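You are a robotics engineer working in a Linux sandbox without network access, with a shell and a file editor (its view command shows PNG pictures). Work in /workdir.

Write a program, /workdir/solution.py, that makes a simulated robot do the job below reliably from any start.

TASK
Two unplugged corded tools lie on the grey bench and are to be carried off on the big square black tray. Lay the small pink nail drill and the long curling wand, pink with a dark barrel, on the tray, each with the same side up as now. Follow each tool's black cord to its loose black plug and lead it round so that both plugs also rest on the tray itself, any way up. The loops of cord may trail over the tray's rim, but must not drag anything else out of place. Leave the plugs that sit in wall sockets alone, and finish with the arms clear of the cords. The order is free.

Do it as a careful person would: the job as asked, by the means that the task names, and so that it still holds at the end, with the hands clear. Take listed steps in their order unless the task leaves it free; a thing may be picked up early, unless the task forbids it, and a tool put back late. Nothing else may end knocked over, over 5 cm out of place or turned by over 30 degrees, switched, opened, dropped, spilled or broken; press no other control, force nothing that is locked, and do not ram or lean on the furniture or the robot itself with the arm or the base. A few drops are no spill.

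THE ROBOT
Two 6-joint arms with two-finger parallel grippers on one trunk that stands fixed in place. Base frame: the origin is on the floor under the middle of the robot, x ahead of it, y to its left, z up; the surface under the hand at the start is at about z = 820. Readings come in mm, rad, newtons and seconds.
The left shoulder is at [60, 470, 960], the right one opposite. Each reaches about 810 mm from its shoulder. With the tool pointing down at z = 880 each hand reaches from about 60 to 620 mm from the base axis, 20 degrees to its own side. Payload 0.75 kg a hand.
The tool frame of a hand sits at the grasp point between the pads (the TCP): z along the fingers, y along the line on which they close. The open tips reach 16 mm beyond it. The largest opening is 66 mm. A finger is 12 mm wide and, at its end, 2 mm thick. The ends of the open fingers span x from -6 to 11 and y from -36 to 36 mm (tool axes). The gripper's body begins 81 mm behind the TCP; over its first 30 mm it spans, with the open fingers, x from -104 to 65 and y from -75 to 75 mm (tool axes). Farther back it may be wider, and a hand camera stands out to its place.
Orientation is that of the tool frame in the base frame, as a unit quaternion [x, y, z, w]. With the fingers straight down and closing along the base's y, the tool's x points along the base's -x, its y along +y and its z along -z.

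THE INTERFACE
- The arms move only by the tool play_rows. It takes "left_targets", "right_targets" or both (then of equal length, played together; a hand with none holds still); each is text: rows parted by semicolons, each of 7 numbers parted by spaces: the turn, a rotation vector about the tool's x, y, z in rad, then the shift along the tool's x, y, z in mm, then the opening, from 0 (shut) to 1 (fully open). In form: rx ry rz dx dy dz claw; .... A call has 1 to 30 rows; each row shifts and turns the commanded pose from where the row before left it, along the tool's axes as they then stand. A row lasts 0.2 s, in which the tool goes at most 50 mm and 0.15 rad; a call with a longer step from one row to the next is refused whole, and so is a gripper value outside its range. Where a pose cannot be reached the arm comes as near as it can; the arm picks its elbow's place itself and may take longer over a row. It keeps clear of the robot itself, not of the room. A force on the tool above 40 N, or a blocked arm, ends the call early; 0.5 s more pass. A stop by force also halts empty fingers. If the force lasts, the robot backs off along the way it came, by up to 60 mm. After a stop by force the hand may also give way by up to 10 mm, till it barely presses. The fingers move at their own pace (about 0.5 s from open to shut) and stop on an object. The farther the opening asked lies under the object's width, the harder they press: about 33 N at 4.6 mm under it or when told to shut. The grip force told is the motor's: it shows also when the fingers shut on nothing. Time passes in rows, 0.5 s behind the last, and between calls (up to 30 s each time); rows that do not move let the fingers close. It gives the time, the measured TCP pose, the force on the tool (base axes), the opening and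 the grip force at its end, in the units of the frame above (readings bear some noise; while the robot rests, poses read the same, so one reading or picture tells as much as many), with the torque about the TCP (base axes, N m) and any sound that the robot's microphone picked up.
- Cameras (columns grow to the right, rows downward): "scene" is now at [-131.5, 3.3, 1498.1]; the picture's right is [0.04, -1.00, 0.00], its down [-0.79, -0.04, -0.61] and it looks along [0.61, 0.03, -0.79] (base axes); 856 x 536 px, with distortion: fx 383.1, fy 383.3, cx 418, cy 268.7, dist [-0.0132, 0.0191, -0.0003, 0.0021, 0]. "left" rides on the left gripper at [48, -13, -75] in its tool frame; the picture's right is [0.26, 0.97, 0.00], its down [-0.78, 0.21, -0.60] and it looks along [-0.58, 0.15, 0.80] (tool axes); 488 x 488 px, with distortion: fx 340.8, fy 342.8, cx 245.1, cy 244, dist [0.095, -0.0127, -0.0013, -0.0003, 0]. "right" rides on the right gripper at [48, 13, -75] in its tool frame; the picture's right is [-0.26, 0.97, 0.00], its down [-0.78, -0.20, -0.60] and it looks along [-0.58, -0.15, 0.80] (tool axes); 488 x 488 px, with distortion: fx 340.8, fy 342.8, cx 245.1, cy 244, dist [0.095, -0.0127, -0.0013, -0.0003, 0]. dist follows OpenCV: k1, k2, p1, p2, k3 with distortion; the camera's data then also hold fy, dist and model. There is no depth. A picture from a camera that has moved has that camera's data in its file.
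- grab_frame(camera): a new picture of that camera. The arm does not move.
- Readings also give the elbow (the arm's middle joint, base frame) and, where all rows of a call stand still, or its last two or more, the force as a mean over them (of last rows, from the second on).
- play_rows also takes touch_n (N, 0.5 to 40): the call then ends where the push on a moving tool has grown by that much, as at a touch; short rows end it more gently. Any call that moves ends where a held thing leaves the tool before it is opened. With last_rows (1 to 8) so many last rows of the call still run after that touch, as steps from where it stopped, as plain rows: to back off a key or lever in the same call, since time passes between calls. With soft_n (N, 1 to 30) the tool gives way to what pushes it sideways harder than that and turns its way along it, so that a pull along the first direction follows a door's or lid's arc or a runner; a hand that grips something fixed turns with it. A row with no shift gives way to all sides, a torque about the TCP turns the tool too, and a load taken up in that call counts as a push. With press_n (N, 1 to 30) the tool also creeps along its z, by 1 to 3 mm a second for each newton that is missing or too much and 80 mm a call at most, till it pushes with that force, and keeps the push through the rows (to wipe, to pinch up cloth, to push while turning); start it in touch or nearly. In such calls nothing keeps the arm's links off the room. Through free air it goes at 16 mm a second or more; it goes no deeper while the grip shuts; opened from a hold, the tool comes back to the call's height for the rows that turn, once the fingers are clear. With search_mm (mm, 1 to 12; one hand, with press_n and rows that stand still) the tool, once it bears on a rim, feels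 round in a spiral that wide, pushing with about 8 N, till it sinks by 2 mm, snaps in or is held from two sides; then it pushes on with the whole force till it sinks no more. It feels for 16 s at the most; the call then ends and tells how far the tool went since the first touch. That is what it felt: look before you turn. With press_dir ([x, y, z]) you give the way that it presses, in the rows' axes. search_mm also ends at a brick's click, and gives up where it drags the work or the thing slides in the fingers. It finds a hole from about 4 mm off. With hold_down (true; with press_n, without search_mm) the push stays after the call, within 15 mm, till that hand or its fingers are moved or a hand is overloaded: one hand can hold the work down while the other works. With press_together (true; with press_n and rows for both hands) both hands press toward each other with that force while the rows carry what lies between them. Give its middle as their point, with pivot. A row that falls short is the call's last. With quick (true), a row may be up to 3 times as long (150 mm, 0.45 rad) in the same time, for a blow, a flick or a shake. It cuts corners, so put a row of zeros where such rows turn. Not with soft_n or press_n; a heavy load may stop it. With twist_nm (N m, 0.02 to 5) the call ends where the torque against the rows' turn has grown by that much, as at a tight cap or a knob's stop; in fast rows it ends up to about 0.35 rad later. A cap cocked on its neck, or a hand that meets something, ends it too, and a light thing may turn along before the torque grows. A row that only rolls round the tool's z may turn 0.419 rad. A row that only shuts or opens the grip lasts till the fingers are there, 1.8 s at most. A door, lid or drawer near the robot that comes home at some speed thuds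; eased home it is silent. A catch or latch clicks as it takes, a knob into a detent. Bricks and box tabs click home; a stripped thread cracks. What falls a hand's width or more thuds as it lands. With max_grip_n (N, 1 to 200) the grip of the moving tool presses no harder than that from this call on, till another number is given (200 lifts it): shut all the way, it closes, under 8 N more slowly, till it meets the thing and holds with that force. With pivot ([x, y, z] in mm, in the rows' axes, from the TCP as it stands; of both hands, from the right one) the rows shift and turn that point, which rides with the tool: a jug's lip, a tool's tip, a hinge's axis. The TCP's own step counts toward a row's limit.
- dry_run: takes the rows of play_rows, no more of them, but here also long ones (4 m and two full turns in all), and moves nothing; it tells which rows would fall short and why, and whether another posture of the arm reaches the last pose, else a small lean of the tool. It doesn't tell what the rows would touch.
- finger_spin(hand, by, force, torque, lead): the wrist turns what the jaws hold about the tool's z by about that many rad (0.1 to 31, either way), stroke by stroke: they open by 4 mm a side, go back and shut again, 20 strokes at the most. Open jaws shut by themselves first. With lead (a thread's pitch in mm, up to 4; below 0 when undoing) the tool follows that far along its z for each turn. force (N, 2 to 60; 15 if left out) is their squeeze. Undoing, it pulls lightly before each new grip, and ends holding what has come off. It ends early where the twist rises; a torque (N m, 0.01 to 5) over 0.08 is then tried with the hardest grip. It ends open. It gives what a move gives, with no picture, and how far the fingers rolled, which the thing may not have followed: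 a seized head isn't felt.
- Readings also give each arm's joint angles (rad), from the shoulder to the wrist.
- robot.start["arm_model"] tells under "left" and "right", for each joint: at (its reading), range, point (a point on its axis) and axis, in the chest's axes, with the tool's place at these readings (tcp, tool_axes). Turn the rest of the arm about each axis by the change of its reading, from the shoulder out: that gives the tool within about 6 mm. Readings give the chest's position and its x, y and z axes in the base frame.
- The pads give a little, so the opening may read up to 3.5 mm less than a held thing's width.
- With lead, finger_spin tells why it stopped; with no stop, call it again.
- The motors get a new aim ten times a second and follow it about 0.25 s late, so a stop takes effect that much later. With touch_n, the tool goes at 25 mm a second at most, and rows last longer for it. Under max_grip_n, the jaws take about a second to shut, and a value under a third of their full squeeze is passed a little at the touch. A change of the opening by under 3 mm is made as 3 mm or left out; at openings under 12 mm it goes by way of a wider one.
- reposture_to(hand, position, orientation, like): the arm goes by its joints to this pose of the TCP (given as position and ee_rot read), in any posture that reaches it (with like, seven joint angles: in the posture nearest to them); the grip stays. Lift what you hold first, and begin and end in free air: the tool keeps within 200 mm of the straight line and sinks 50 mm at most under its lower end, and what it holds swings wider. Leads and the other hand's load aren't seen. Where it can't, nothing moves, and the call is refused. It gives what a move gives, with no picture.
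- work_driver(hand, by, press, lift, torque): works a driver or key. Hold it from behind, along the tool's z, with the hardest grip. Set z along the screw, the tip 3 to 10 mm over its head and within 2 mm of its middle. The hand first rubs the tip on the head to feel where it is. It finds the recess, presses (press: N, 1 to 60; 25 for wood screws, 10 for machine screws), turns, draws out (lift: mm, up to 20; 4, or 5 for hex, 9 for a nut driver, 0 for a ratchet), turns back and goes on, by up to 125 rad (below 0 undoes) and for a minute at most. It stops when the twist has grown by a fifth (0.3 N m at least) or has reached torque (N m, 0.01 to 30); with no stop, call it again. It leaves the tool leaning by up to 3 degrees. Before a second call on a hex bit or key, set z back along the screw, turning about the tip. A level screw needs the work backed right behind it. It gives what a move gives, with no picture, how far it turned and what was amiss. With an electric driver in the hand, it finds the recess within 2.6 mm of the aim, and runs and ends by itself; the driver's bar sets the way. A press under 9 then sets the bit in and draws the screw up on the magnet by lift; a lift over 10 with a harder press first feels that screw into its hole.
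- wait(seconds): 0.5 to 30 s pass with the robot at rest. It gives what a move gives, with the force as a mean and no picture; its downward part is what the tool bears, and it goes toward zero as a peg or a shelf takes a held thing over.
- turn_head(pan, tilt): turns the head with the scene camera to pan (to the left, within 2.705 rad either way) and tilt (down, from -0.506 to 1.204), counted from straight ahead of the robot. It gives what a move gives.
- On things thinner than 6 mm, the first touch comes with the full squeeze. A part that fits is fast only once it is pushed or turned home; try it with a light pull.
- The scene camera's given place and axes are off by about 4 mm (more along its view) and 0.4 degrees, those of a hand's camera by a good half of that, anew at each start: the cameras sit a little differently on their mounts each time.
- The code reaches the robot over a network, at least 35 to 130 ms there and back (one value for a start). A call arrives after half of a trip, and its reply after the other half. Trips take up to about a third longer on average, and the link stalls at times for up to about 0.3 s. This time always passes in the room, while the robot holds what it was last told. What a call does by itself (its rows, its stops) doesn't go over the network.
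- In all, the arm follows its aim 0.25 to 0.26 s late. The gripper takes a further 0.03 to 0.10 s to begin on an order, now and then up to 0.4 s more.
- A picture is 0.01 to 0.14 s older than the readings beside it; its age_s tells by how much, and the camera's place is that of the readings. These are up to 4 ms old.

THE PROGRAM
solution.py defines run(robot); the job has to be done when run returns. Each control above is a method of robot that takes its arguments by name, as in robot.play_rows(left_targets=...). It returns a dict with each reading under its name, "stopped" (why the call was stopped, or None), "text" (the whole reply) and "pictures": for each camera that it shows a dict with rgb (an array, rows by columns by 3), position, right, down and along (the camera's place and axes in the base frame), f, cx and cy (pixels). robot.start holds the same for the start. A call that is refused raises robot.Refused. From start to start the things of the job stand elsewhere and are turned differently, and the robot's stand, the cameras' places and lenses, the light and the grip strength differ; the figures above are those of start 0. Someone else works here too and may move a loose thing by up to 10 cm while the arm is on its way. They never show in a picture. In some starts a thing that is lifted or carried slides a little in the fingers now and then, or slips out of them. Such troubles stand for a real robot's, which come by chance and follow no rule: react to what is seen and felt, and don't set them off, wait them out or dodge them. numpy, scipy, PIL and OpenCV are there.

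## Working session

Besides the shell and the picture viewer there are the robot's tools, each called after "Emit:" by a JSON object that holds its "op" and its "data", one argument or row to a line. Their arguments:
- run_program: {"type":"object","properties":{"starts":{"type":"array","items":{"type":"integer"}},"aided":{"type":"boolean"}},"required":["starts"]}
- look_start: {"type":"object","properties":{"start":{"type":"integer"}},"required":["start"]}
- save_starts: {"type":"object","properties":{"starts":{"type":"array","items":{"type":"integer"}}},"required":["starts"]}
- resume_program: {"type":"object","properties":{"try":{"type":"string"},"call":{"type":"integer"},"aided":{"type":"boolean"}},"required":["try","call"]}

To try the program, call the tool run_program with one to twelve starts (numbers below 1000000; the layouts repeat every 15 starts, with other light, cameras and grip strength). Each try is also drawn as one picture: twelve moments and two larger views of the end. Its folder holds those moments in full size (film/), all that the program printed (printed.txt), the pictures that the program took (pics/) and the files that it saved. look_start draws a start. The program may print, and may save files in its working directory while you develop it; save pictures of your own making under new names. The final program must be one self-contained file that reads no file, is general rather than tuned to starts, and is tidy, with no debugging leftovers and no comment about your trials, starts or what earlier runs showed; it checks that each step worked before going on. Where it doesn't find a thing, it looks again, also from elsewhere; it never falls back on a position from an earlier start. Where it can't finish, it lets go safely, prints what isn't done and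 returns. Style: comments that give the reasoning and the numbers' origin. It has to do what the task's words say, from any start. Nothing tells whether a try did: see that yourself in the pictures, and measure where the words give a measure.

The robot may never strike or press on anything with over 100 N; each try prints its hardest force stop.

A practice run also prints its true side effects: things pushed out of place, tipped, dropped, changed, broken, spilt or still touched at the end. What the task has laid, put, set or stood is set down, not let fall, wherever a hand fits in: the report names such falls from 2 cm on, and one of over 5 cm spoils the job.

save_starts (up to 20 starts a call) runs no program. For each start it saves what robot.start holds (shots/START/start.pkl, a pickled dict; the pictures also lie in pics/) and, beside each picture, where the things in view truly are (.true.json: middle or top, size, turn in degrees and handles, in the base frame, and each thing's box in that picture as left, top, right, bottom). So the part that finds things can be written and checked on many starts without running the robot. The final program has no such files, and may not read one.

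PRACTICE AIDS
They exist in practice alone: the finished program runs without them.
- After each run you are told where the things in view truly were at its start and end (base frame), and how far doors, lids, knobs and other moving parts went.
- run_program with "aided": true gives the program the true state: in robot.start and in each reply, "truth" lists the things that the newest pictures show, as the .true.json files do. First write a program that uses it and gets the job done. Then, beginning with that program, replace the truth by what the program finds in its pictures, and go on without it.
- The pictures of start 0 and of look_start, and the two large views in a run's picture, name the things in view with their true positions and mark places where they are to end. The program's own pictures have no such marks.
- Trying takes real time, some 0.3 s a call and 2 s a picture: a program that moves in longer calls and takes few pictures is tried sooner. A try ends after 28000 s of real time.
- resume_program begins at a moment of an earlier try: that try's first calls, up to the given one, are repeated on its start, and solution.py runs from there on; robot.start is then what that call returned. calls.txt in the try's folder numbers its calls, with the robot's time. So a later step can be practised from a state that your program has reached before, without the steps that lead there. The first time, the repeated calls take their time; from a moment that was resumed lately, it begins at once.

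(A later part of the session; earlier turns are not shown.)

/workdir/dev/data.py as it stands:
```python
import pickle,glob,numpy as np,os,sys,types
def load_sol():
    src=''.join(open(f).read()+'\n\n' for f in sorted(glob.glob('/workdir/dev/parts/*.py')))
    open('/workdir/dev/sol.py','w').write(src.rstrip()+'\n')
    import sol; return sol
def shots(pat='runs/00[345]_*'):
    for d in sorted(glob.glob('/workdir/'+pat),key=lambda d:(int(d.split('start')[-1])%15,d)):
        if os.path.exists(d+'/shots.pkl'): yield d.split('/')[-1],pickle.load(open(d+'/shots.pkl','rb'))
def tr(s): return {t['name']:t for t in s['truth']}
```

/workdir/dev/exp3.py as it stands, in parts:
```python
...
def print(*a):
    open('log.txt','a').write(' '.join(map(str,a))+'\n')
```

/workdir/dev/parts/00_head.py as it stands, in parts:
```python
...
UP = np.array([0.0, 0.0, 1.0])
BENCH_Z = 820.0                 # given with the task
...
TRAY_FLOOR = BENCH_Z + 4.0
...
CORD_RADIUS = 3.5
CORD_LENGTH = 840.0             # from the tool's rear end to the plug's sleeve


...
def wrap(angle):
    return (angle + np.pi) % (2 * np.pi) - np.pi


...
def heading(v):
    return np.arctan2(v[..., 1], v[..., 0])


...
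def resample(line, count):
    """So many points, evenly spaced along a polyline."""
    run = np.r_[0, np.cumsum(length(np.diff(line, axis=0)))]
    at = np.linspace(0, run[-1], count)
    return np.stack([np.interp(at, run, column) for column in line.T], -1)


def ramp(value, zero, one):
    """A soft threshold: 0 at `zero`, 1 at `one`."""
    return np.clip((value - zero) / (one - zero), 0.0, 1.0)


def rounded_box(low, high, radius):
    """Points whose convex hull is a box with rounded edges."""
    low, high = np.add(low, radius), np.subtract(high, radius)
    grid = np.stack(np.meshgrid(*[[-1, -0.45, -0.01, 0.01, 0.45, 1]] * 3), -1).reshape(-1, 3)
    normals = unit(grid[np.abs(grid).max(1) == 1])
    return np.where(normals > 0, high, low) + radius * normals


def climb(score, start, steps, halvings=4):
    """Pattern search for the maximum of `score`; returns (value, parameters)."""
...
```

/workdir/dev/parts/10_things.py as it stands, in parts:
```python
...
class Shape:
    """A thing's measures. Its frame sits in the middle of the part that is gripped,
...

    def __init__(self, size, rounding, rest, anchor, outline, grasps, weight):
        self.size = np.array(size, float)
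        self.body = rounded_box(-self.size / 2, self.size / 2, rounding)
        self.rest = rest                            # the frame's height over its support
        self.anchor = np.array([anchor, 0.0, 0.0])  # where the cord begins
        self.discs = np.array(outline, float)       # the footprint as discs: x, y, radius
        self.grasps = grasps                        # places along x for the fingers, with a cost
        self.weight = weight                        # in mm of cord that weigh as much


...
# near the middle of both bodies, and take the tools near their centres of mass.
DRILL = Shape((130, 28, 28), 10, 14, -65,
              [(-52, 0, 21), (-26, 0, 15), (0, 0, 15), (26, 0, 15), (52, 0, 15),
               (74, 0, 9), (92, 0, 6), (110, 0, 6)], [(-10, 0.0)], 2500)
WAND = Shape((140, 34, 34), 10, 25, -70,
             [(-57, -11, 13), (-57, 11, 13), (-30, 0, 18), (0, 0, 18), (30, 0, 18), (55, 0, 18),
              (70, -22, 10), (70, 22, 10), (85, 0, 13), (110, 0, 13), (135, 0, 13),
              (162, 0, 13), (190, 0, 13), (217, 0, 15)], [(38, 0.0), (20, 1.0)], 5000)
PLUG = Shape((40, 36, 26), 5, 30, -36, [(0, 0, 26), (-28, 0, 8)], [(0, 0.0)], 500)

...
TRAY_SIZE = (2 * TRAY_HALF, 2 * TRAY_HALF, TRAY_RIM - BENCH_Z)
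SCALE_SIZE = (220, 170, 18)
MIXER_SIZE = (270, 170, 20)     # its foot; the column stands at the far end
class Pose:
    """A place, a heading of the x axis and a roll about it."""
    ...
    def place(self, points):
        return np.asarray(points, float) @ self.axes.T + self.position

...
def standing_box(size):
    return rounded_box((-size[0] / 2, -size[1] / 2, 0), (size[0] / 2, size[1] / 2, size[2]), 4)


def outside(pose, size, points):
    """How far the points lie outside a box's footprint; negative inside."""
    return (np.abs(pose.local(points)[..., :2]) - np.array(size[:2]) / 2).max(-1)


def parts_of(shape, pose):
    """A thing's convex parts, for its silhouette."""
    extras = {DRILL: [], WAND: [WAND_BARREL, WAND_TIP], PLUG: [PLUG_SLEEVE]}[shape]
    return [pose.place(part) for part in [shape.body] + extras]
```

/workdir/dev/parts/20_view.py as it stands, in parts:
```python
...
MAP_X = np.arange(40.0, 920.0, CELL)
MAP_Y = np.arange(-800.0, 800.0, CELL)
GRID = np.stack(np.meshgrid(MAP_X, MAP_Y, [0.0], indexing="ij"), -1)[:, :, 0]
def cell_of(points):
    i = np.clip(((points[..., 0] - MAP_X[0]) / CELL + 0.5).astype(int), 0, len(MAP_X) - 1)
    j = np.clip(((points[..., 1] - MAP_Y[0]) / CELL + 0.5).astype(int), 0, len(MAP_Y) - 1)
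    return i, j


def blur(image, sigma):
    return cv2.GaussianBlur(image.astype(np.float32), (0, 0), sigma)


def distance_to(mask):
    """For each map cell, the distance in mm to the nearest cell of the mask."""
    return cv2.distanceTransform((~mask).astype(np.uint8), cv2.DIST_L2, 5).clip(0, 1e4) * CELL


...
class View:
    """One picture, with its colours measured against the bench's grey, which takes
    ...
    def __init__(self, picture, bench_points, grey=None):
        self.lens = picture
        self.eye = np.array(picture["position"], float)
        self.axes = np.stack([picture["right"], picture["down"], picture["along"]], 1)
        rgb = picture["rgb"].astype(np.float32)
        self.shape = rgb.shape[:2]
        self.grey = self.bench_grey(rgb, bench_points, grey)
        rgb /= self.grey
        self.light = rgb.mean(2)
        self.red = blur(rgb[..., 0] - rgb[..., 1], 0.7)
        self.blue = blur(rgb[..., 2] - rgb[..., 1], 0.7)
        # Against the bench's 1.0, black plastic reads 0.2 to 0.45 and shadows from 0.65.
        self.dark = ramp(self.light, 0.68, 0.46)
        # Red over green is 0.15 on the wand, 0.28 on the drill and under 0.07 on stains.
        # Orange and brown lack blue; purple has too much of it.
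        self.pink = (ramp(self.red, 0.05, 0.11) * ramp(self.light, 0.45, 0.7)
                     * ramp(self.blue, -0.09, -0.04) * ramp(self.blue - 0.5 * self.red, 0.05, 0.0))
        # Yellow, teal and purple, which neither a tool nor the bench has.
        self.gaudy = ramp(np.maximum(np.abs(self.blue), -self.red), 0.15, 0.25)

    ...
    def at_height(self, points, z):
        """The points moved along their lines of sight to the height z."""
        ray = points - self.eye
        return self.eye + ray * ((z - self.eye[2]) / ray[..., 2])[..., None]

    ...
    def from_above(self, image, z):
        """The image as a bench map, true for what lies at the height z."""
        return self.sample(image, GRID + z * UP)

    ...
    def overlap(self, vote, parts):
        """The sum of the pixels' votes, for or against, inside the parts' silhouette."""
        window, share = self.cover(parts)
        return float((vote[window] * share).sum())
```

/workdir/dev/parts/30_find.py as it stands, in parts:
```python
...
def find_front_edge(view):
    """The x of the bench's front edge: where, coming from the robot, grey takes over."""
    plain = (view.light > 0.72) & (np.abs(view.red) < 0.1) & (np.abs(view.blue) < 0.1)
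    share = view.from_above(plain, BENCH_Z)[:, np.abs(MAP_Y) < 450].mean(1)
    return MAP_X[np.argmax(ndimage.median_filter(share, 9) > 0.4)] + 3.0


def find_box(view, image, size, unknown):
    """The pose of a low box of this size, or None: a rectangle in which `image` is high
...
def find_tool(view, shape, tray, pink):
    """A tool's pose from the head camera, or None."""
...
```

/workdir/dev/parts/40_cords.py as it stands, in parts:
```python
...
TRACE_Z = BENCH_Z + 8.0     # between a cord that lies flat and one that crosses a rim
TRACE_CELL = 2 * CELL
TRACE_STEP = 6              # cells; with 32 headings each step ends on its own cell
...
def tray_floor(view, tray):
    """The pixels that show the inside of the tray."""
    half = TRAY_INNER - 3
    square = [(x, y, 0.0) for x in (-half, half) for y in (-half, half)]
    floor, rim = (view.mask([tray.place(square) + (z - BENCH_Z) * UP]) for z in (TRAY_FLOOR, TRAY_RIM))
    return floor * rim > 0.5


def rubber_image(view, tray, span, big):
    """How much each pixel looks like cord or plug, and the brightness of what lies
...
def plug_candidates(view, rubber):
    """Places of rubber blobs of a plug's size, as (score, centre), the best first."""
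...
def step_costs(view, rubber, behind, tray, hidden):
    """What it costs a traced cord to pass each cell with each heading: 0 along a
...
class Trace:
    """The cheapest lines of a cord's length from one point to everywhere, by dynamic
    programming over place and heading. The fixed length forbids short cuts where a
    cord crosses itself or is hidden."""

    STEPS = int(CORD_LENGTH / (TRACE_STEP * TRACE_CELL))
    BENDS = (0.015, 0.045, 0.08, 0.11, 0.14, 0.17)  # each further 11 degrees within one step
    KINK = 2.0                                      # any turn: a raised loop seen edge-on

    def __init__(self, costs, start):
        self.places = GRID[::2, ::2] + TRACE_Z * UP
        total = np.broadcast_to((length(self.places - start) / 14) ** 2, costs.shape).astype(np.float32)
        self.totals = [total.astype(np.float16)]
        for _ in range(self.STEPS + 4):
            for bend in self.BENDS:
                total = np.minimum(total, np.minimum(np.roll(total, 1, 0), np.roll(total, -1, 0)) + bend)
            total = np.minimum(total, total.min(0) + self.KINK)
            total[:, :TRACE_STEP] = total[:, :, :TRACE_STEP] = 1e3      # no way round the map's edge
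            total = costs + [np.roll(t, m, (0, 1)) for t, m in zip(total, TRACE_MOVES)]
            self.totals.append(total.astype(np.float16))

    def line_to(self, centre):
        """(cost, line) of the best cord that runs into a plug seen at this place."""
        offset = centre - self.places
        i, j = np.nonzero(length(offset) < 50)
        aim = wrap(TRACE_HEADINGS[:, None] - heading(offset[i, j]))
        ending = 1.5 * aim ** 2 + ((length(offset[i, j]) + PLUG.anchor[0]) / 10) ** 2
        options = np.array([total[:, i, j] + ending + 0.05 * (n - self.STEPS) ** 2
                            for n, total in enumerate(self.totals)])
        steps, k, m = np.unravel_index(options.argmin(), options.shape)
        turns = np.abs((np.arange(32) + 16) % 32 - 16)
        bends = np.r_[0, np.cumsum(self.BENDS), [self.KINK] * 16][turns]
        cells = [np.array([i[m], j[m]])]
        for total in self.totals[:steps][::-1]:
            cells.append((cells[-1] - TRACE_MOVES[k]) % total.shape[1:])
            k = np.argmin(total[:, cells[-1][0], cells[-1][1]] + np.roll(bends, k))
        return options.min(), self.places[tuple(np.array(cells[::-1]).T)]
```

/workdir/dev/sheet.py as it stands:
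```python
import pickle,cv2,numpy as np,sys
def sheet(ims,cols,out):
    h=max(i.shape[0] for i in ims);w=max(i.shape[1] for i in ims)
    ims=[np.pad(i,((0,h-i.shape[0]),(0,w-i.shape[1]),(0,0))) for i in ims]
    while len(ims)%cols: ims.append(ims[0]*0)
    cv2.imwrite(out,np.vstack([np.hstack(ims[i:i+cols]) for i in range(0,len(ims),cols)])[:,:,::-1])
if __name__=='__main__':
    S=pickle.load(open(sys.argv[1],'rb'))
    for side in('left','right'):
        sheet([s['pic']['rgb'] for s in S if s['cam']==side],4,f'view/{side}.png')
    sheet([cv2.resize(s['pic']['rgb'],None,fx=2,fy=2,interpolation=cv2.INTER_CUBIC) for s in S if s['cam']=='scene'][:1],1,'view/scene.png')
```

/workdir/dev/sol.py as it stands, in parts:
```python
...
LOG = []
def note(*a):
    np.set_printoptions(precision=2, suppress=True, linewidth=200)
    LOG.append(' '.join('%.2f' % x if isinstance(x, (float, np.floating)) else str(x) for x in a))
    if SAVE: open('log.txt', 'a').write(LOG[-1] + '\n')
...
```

View /workdir/view/a.png

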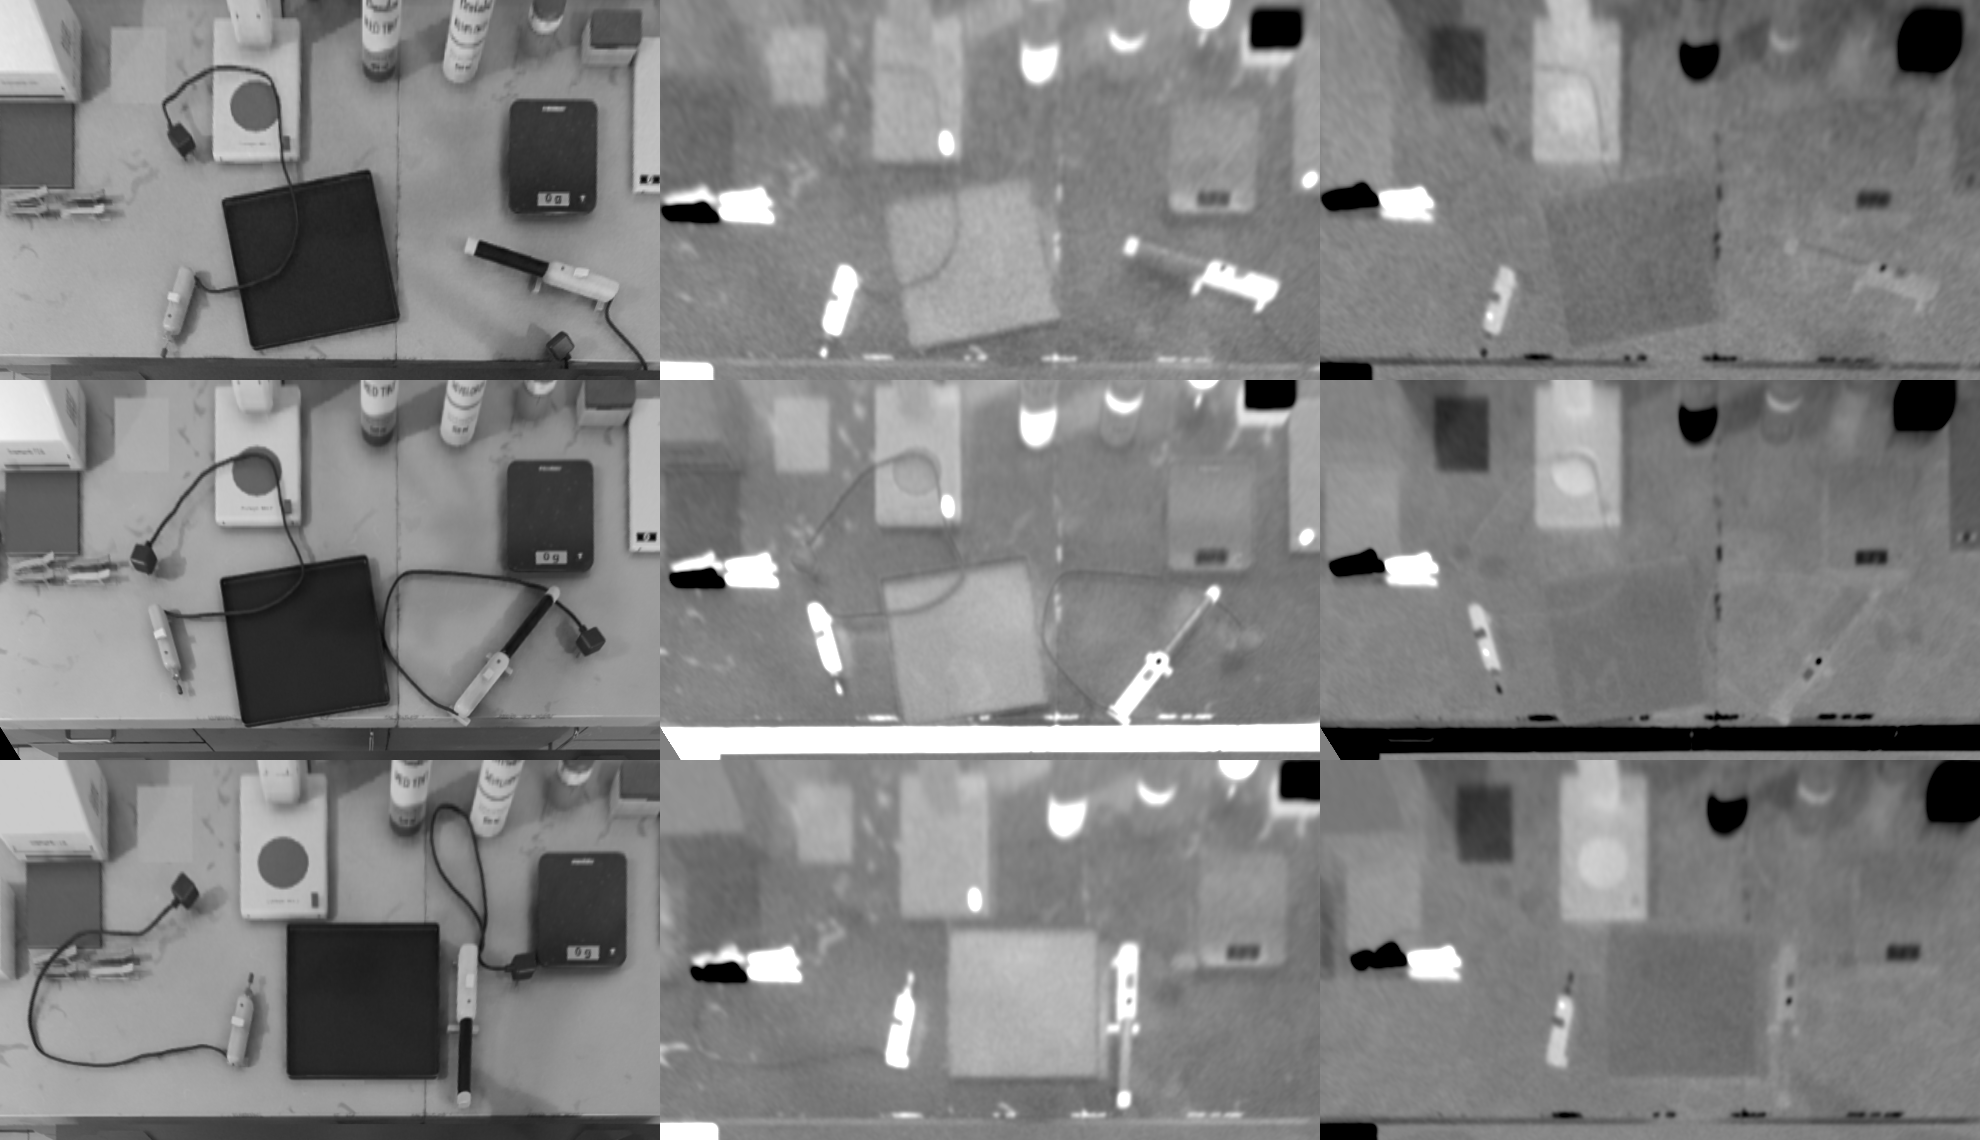

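View /workdir/view/b.png

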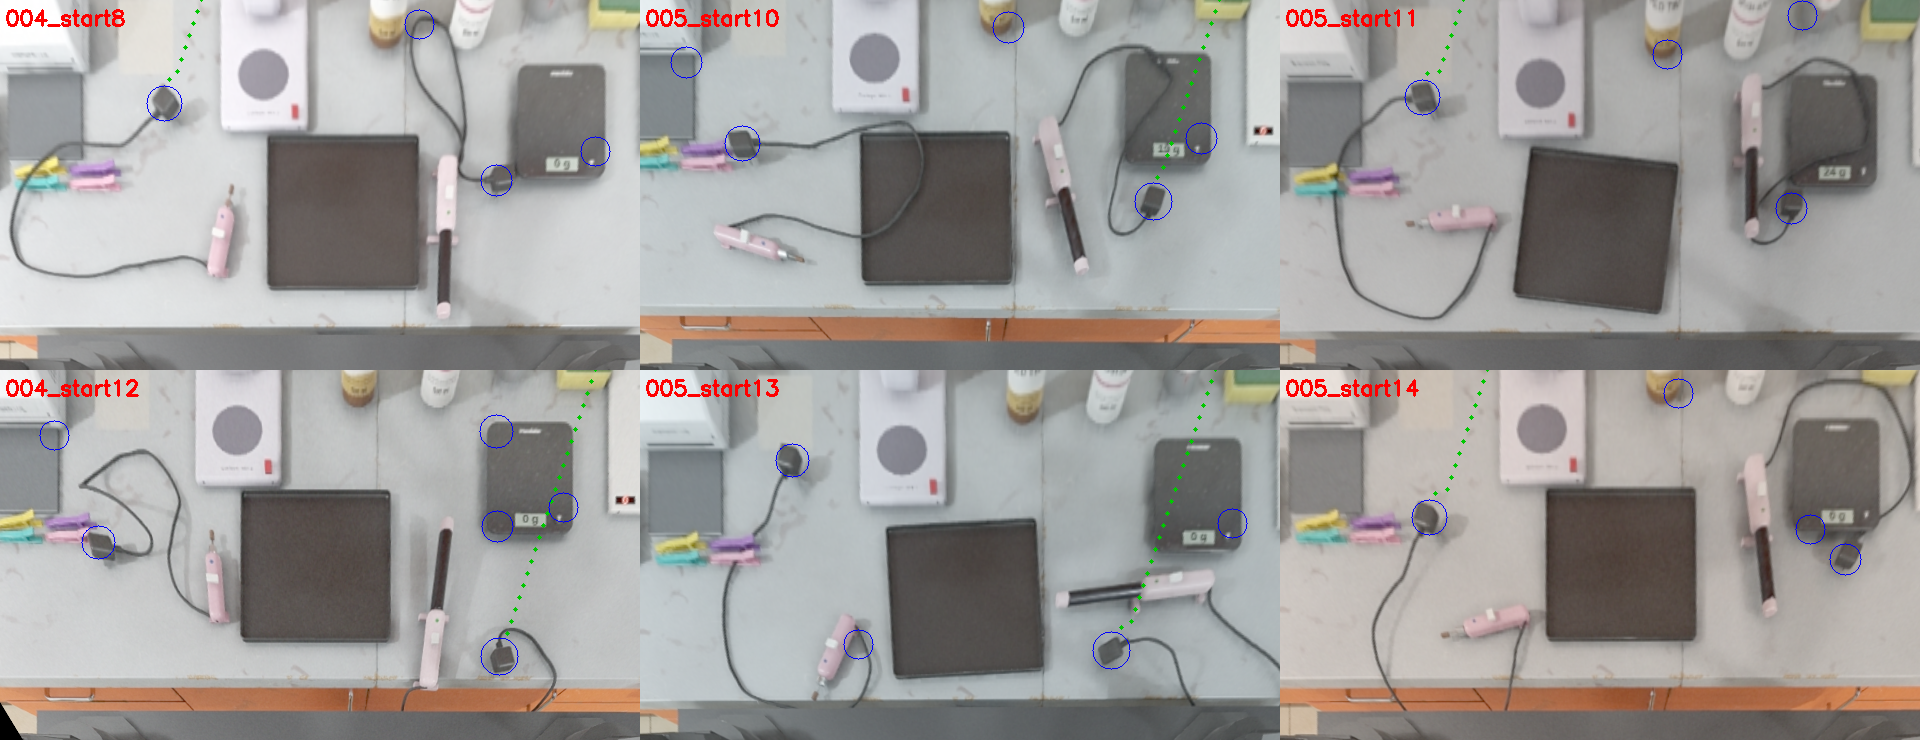

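```bash
cd /workdir/dev && python3 - <<'E'
p='parts/00_head.py';s=open(p).read()
s=s.replace("CORD_LENGTH = 840.0             # from the tool's rear end to the plug's sleeve\n","")
open(p,'w').write(s)
p='parts/10_things.py';s=open(p).read()
s=s.replace("def __init__(self, size, rounding, rest, anchor, outline, grasps, weight):\n","def __init__(self, name, size, rounding, rest, anchor, outline, grasps):\n        self.name = name\n")
s=s.replace("        self.weight = weight                        # in mm of cord that weigh as much\n","")
s=s.replace("Shape((130",'Shape("nail drill", (130').replace("Shape((140",'Shape("curling wand", (140').replace("Shape((40",'Shape("plug", (40').replace(", 2500)",")").replace(", 5000)",")").replace(", 500)",")\nCORD_LENGTH = {DRILL: 890.0, WAND: 780.0}   # from the tool's rear end to the plug's sleeve")
open(p,'w').write(s)
p='parts/20_view.py';s=open(p).read()
s=s.replace("0.2 to 0.45 and shadows from 0.65.\n        self.dark = ramp(self.light, 0.68, 0.46)","0.2 to 0.45 and shadows from 0.55.\n        self.dark = ramp(self.light, 0.6, 0.43)")
open(p,'w').write(s)
p='parts/40_cords.py';s=open(p).read()
s=s.replace("    STEPS = int(CORD_LENGTH / (TRACE_STEP * TRACE_CELL))\n","")
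s=s.replace("def __init__(self, costs, start):\n","def __init__(self, costs, start, cord_length):\n        self.steps = cord_length / (TRACE_STEP * TRACE_CELL)\n")
s=s.replace("range(self.STEPS + 4)","range(int(self.steps) + 4)").replace("0.05 * (n - self.STEPS)","0.08 * (n - self.steps)")
s+='''

def fit_plug(view, vote, start, yaws, doubt):
    """Fit a plug's silhouette near a pose, from each of these headings. The cord may
    have rolled it. `doubt` is the cost of 1 rad of roll or 10 mm of height, as a share
    of the silhouette. Returns the pose and the share of the silhouette that is rubber."""
    area = view.mask(parts_of(PLUG, start)).sum()

    def score(p):
        penalty = doubt * area * (p[4] ** 2 + ((p[2] - start.position[2]) / 10) ** 2)
        pose = Pose(view.at_height(np.r_[p[:2], start.position[2]], p[2]), p[3], p[4])
        return view.overlap(vote, parts_of(PLUG, pose)) - penalty

    _, p = max((climb(score, (*start.position, yaw, start.roll), (4, 4, 3, 0.2, 0.3)) for yaw in yaws),
               key=lambda fit: fit[0])
    pose = Pose(view.at_height(np.r_[p[:2], start.position[2]], p[2]), p[3], p[4])
    seen = max(view.overlap(vote != 0, parts_of(PLUG, pose)), 0.4 * area, 1.0)
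    return pose, view.overlap(vote > 0, parts_of(PLUG, pose)) / seen
'''
open(p,'w').write(s)
E
cat > parts/50_survey.py <<'E'
# ---------------------------------------------------------------- the survey

class NotFound(Exception):
    pass


class Survey:
    """All that one picture of the head camera shows. `hints` holds, for each tool, where
    its cord is expected; they only settle doubts, as where the two cords run together."""

    def __init__(self, picture, hints=None):
        middle = (GRID[..., 0] > 260) & (GRID[..., 0] < 700) & (np.abs(GRID[..., 1]) < 540)
        self.view = view = View(picture, GRID[middle][::13] + BENCH_Z * UP)
        self.find_boxes()
        self.tools, pink = {}, view.pink
        covered = np.zeros(view.shape, np.float32)
        for shape in (WAND, DRILL):
            self.tools[shape] = pose = find_tool(view, shape, self.tray, pink * (1 - covered))
            if pose is None:
                raise NotFound("the " + shape.name)
            covered = np.maximum(covered, cv2.dilate(view.mask(parts_of(shape, pose)), np.ones((3, 3))))
        # 1/11 rad is twice a plug's width, as the head sees it.
        rubber, behind = rubber_image(view, self.tray, int(picture["f"] / 11) | 1, self.big)
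        self.rubber, self.covered = rubber * (1 - covered), covered
        hidden = view.from_above(np.max([covered, view.gaudy, pink], 0), TRACE_Z) > 0.4
        hidden |= GRID[..., 0] < self.front_edge - 5
        self.follow_cords(step_costs(view, self.rubber, behind, self.tray, hidden), hints or {})

    def find_boxes(self):
        view = self.view
        self.front_edge = find_front_edge(view)
        # The robot's own dark base shows in front of the bench.
        big = view.mask([rounded_box((0, -700, BENCH_Z), (self.front_edge - 15, 700, BENCH_Z + 2), 1)])
        self.tray = find_box(view, view.dark, TRAY_SIZE, np.maximum(big, view.pink))
        if self.tray is None:
            raise NotFound("the tray")
        big = np.maximum(big, view.mask([self.tray.place(standing_box(TRAY_SIZE))]))
        lilac = ramp(blur(view.blue + view.red, 1), 0.02, 0.06) * ramp(view.blue, 0.0, 0.025)
        self.mixer = find_box(view, lilac, MIXER_SIZE, big)
        self.scale = find_box(view, view.dark, SCALE_SIZE, big)
        if self.scale is not None:
            big = np.maximum(big, view.mask([self.scale.place(standing_box(SCALE_SIZE))]))
        self.big = ramp(blur(big, 0.7), 0.1, 0.6)

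    def follow_cords(self, costs, hints):
        """Trace each tool's cord to each blob that could be a plug, and keep the best pair."""
        view = self.view
        blobs = plug_candidates(view, self.rubber)
        if len(blobs) < 2:
            raise NotFound("a plug")
        options = []
        for shape, pose in self.tools.items():
            astray = 0.0
            if shape in hints:
                line = resample(view.at_height(hints[shape], TRACE_Z), 200)
                astray = 0.15 * ramp(distance_to(marked(line)), 30, 120)[::2, ::2]
            trace = Trace(costs + astray, view.at_height(pose.place(shape.anchor), TRACE_Z),
                          CORD_LENGTH[shape])
            lines = [trace.line_to(view.at_height(centre, TRACE_Z)) for _, centre in blobs]
            options.append([(cost - 20 * score, line) for (cost, line), (score, _) in zip(lines, blobs)])
        pairs = sorted((options[0][i][0] + options[1][j][0], i, j)
                       for i in range(len(blobs)) for j in range(len(blobs)) if i != j)
        note("pairs", [(round(float(c), 1), i, j) for c, i, j in pairs[:3]], np.array([b[0] for b in blobs]))  #DEV
        self.plugs, self.lines = {}, {}
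        vote = (2 * self.rubber - 1) * (1 - self.covered) * np.maximum(1 - self.big, tray_floor(view, self.tray))
        for shape, choices, n in zip(self.tools, options, pairs[0][1:]):
            centre, line = blobs[n][1], choices[n][1]
            if outside(self.tray, TRAY_SIZE, centre) < 0:
                centre = view.at_height(centre, TRAY_FLOOR + PLUG.rest)
            yaw = heading(view.at_height(centre, TRACE_Z) - line[-1])
            self.plugs[shape] = fit_plug(view, vote, Pose(centre, yaw), yaw + np.array([-0.3, 0.3]), 0.05)[0]
            self.lines[shape] = line
E
cat >> parts/20_view.py <<'E'
E
python3 - <<'E'
p='/workdir/dev/parts/20_view.py';s=open(p).read()
s=s.replace('''def blur(''','''def marked(points):
    mask = np.zeros(GRID.shape[:2], bool)
    mask[cell_of(points)] = True
    return mask


def blur(''',1)
open(p,'w').write(s)
E
cat > draw.py <<'E'
import cv2,numpy as np
def px(m,P): return np.stack([(m.MAP_Y[-1]-P[...,1])/2,(m.MAP_X[-1]-P[...,0])/2],-1).round().astype(np.int32)
def top(m,v):
    im=np.dstack([v.from_above(v.lens['rgb'][...,k],m.TRACE_Z) for k in range(3)])[::-1,::-1]
    return (255*(im/255)**.6).astype('u1').copy()
def dots(m,v,im,P,col,r=2):
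    for p in px(m,v.at_height(P,m.TRACE_Z)): cv2.circle(im,tuple(map(int,p)),r,col,-1)
def line(m,v,im,P,col,t=1): cv2.polylines(im,[px(m,v.at_height(P,m.TRACE_Z))],False,col,t,cv2.LINE_AA)
def hull(m,v,im,P,col): cv2.polylines(im,[cv2.convexHull(px(m,v.at_height(P,m.TRACE_Z)))],True,col,1)
def survey(m,sv):
    v=sv.view;im=top(m,v)
    for sh,col in((m.DRILL,(255,0,0)),(m.WAND,(0,200,0))):
        dots(m,v,im,sv.lines[sh],col)
        for P in m.parts_of(m.PLUG,sv.plugs[sh])+m.parts_of(sh,sv.tools[sh]): hull(m,v,im,P,col)
    return im
def crop(im,txt,f=1):
    im=im[30:400,60:700].copy();cv2.putText(im,txt,(5,22),0,.65,(255,0,0),2)
    return cv2.resize(im,None,fx=f,fy=f,interpolation=cv2.INTER_AREA)
E
cat > t2.py <<'E'
import os;os.environ['OMP_NUM_THREADS']=os.environ['OPENBLAS_NUM_THREADS']='1'
from data import *
import time,cv2,draw
from sheet import sheet
from multiprocessing import Pool
m=load_sol();cv2.setNumThreads(1)
def job(a):
    d,k,s=a;T=tr(s);t=time.time();m.LOG.clear()
    try: sv=m.Survey(s['pic'])
    except m.NotFound as e: return d,k,None,None,'NOT '+str(e)
    te=sv.tray.position-T['serving tray']['centre'];txt=''
    for sh in(m.DRILL,m.WAND):
        t_=T.get(sh.name+' plug');p=sv.plugs[sh]
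        if t_: txt+='%4.0f %4.0f %4.0f r%3.0f/%3.0f|'%(*(p.position-te-t_['centre'])[:2],np.degrees(m.wrap(p.yaw-np.radians(t_['yaw']+90))),np.degrees(p.roll),t_['tilt'])
    pk=lambda p:None if p is None else (p.position,p.yaw,p.roll)
    D=dict(tray=pk(sv.tray),scale=pk(sv.scale),mixer=pk(sv.mixer),fe=sv.front_edge,**{sh.name:(pk(sv.tools[sh]),pk(sv.plugs[sh]),sv.lines[sh]) for sh in sv.tools})
    return d,k,D,draw.crop(draw.survey(m,sv),d[9:]+' %d'%k,.6),txt+' '.join(l[-4:] for l in m.LOG[:3])+m.LOG[3][5:42]
J=[(d,k,s) for d,S in shots('runs/00[45]_*') for k,s in enumerate([s for s in S if s['cam']=='scene' and not s['tag'].startswith('over')])]
R=Pool(2).map(job,J)
pickle.dump({(d,k):D for d,k,D,_,_ in R},open('surveys.pkl','wb'))
for d,k,D,im,txt in R:
    if k==0 or D is None: print(d[9:],k,txt)
ims=[r[3] if r[3] is not None else R[0][3]*0 for r in R]
sheet(ims[:25],5,'../view/a.png');sheet(ims[25:50],5,'../view/b.png');sheet(ims[50:],5,'../view/c.png')
E
time python3 t2.py
```

```text
0 0   -4   -1   -2 r-37/ 27|   2    2   -5 r-17/  1|0.97 0.88 0.80 [(-28.3, 0, 1), (-23.9, 0, 2), (-22.
1 0   -2   -1   -2 r-13/  2|  -2    0    3 r  4/  4|0.96 0.85 0.73 [(-32.8, 0, 1), (-25.9, 0, 2), (-23.
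2 0    9    2   -3 r 13/  4| -32   13   23 r -4/ 45|0.91 0.87 0.80 [(-26.3, 1, 0), (-11.4, 1, 2), (-8.5
3 0    0   -0   11 r  6/  3|  -7    1   -8 r -4/ 15|0.96 0.87 0.78 [(-31.5, 1, 0), (-22.2, 1, 2), (-22.
4 0   -2   -1   -5 r-13/  5| -10    8   -9 r -2/ 23|0.97 0.86 0.76 [(-33.3, 0, 1), (-25.5, 0, 4), (-25.
19 0    2    4   -4 r-15/  5|  -9    2   -7 r -4/ 23|0.94 0.84 0.66 [(-33.2, 0, 1), (-26.6, 2, 1), (-25.
5 0   -0   -1   -4 r 21/  3|  -7    9  -50 r 13/  5|0.89 0.84 0.70 [(-27.9, 0, 1), (-22.0, 2, 1), (-20.
6 0   -4   -6    6 r -9/  1|  -1    6    1 r -4/  1|0.87 0.88 0.80 [(-32.3, 1, 0), (-24.6, 1, 3), (-21.
7 0   -2   -1   -4 r 21/  5|   3    6    3 r -6/ 10|0.91 0.88 0.81 [(-30.6, 1, 0), (-27.8, 2, 0), (-25.
8 0    1    6    4 r-13/  9|   3   -4    2 r  2/  1|0.76 0.84 0.68 [(-31.4, 1, 0), (-28.4, 2, 0), (-28.
10 0    6    0   -4 r 17/  7|  -3    0   -2 r -4/  1|0.89 0.88 0.81 [(-33.5, 0, 1), (-21.8, 0, 5), (-19.
11 0    1    2    1 r-17/  1|  -8    7 -104 r  4/  1|0.94 0.88 0.60 [(-29.4, 1, 0), (-28.2, 2, 0), (-26.
12 0   -3  -15  -31 r 26/ 29|   1    1   -0 r-13/  5|0.94 0.85 0.85 [(-25.4, 0, 1), (-18.6, 0, 3), (-17.
13 0   -0    3   -0 r-17/  2|  -7    4    2 r-19/ 42|0.95 0.86 0.72 [(-31.2, 0, 1), (-22.9, 0, 3), (-22.
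14 0   -5    1    0 r-17/  7|   1    2    4 r  0/  0|0.95 0.83 0.67 [(-29.4, 1, 0), (-22.8, 3, 0), (-20.
real	7m41.867s
user	11m49.817s
sys	1m58.921s
```

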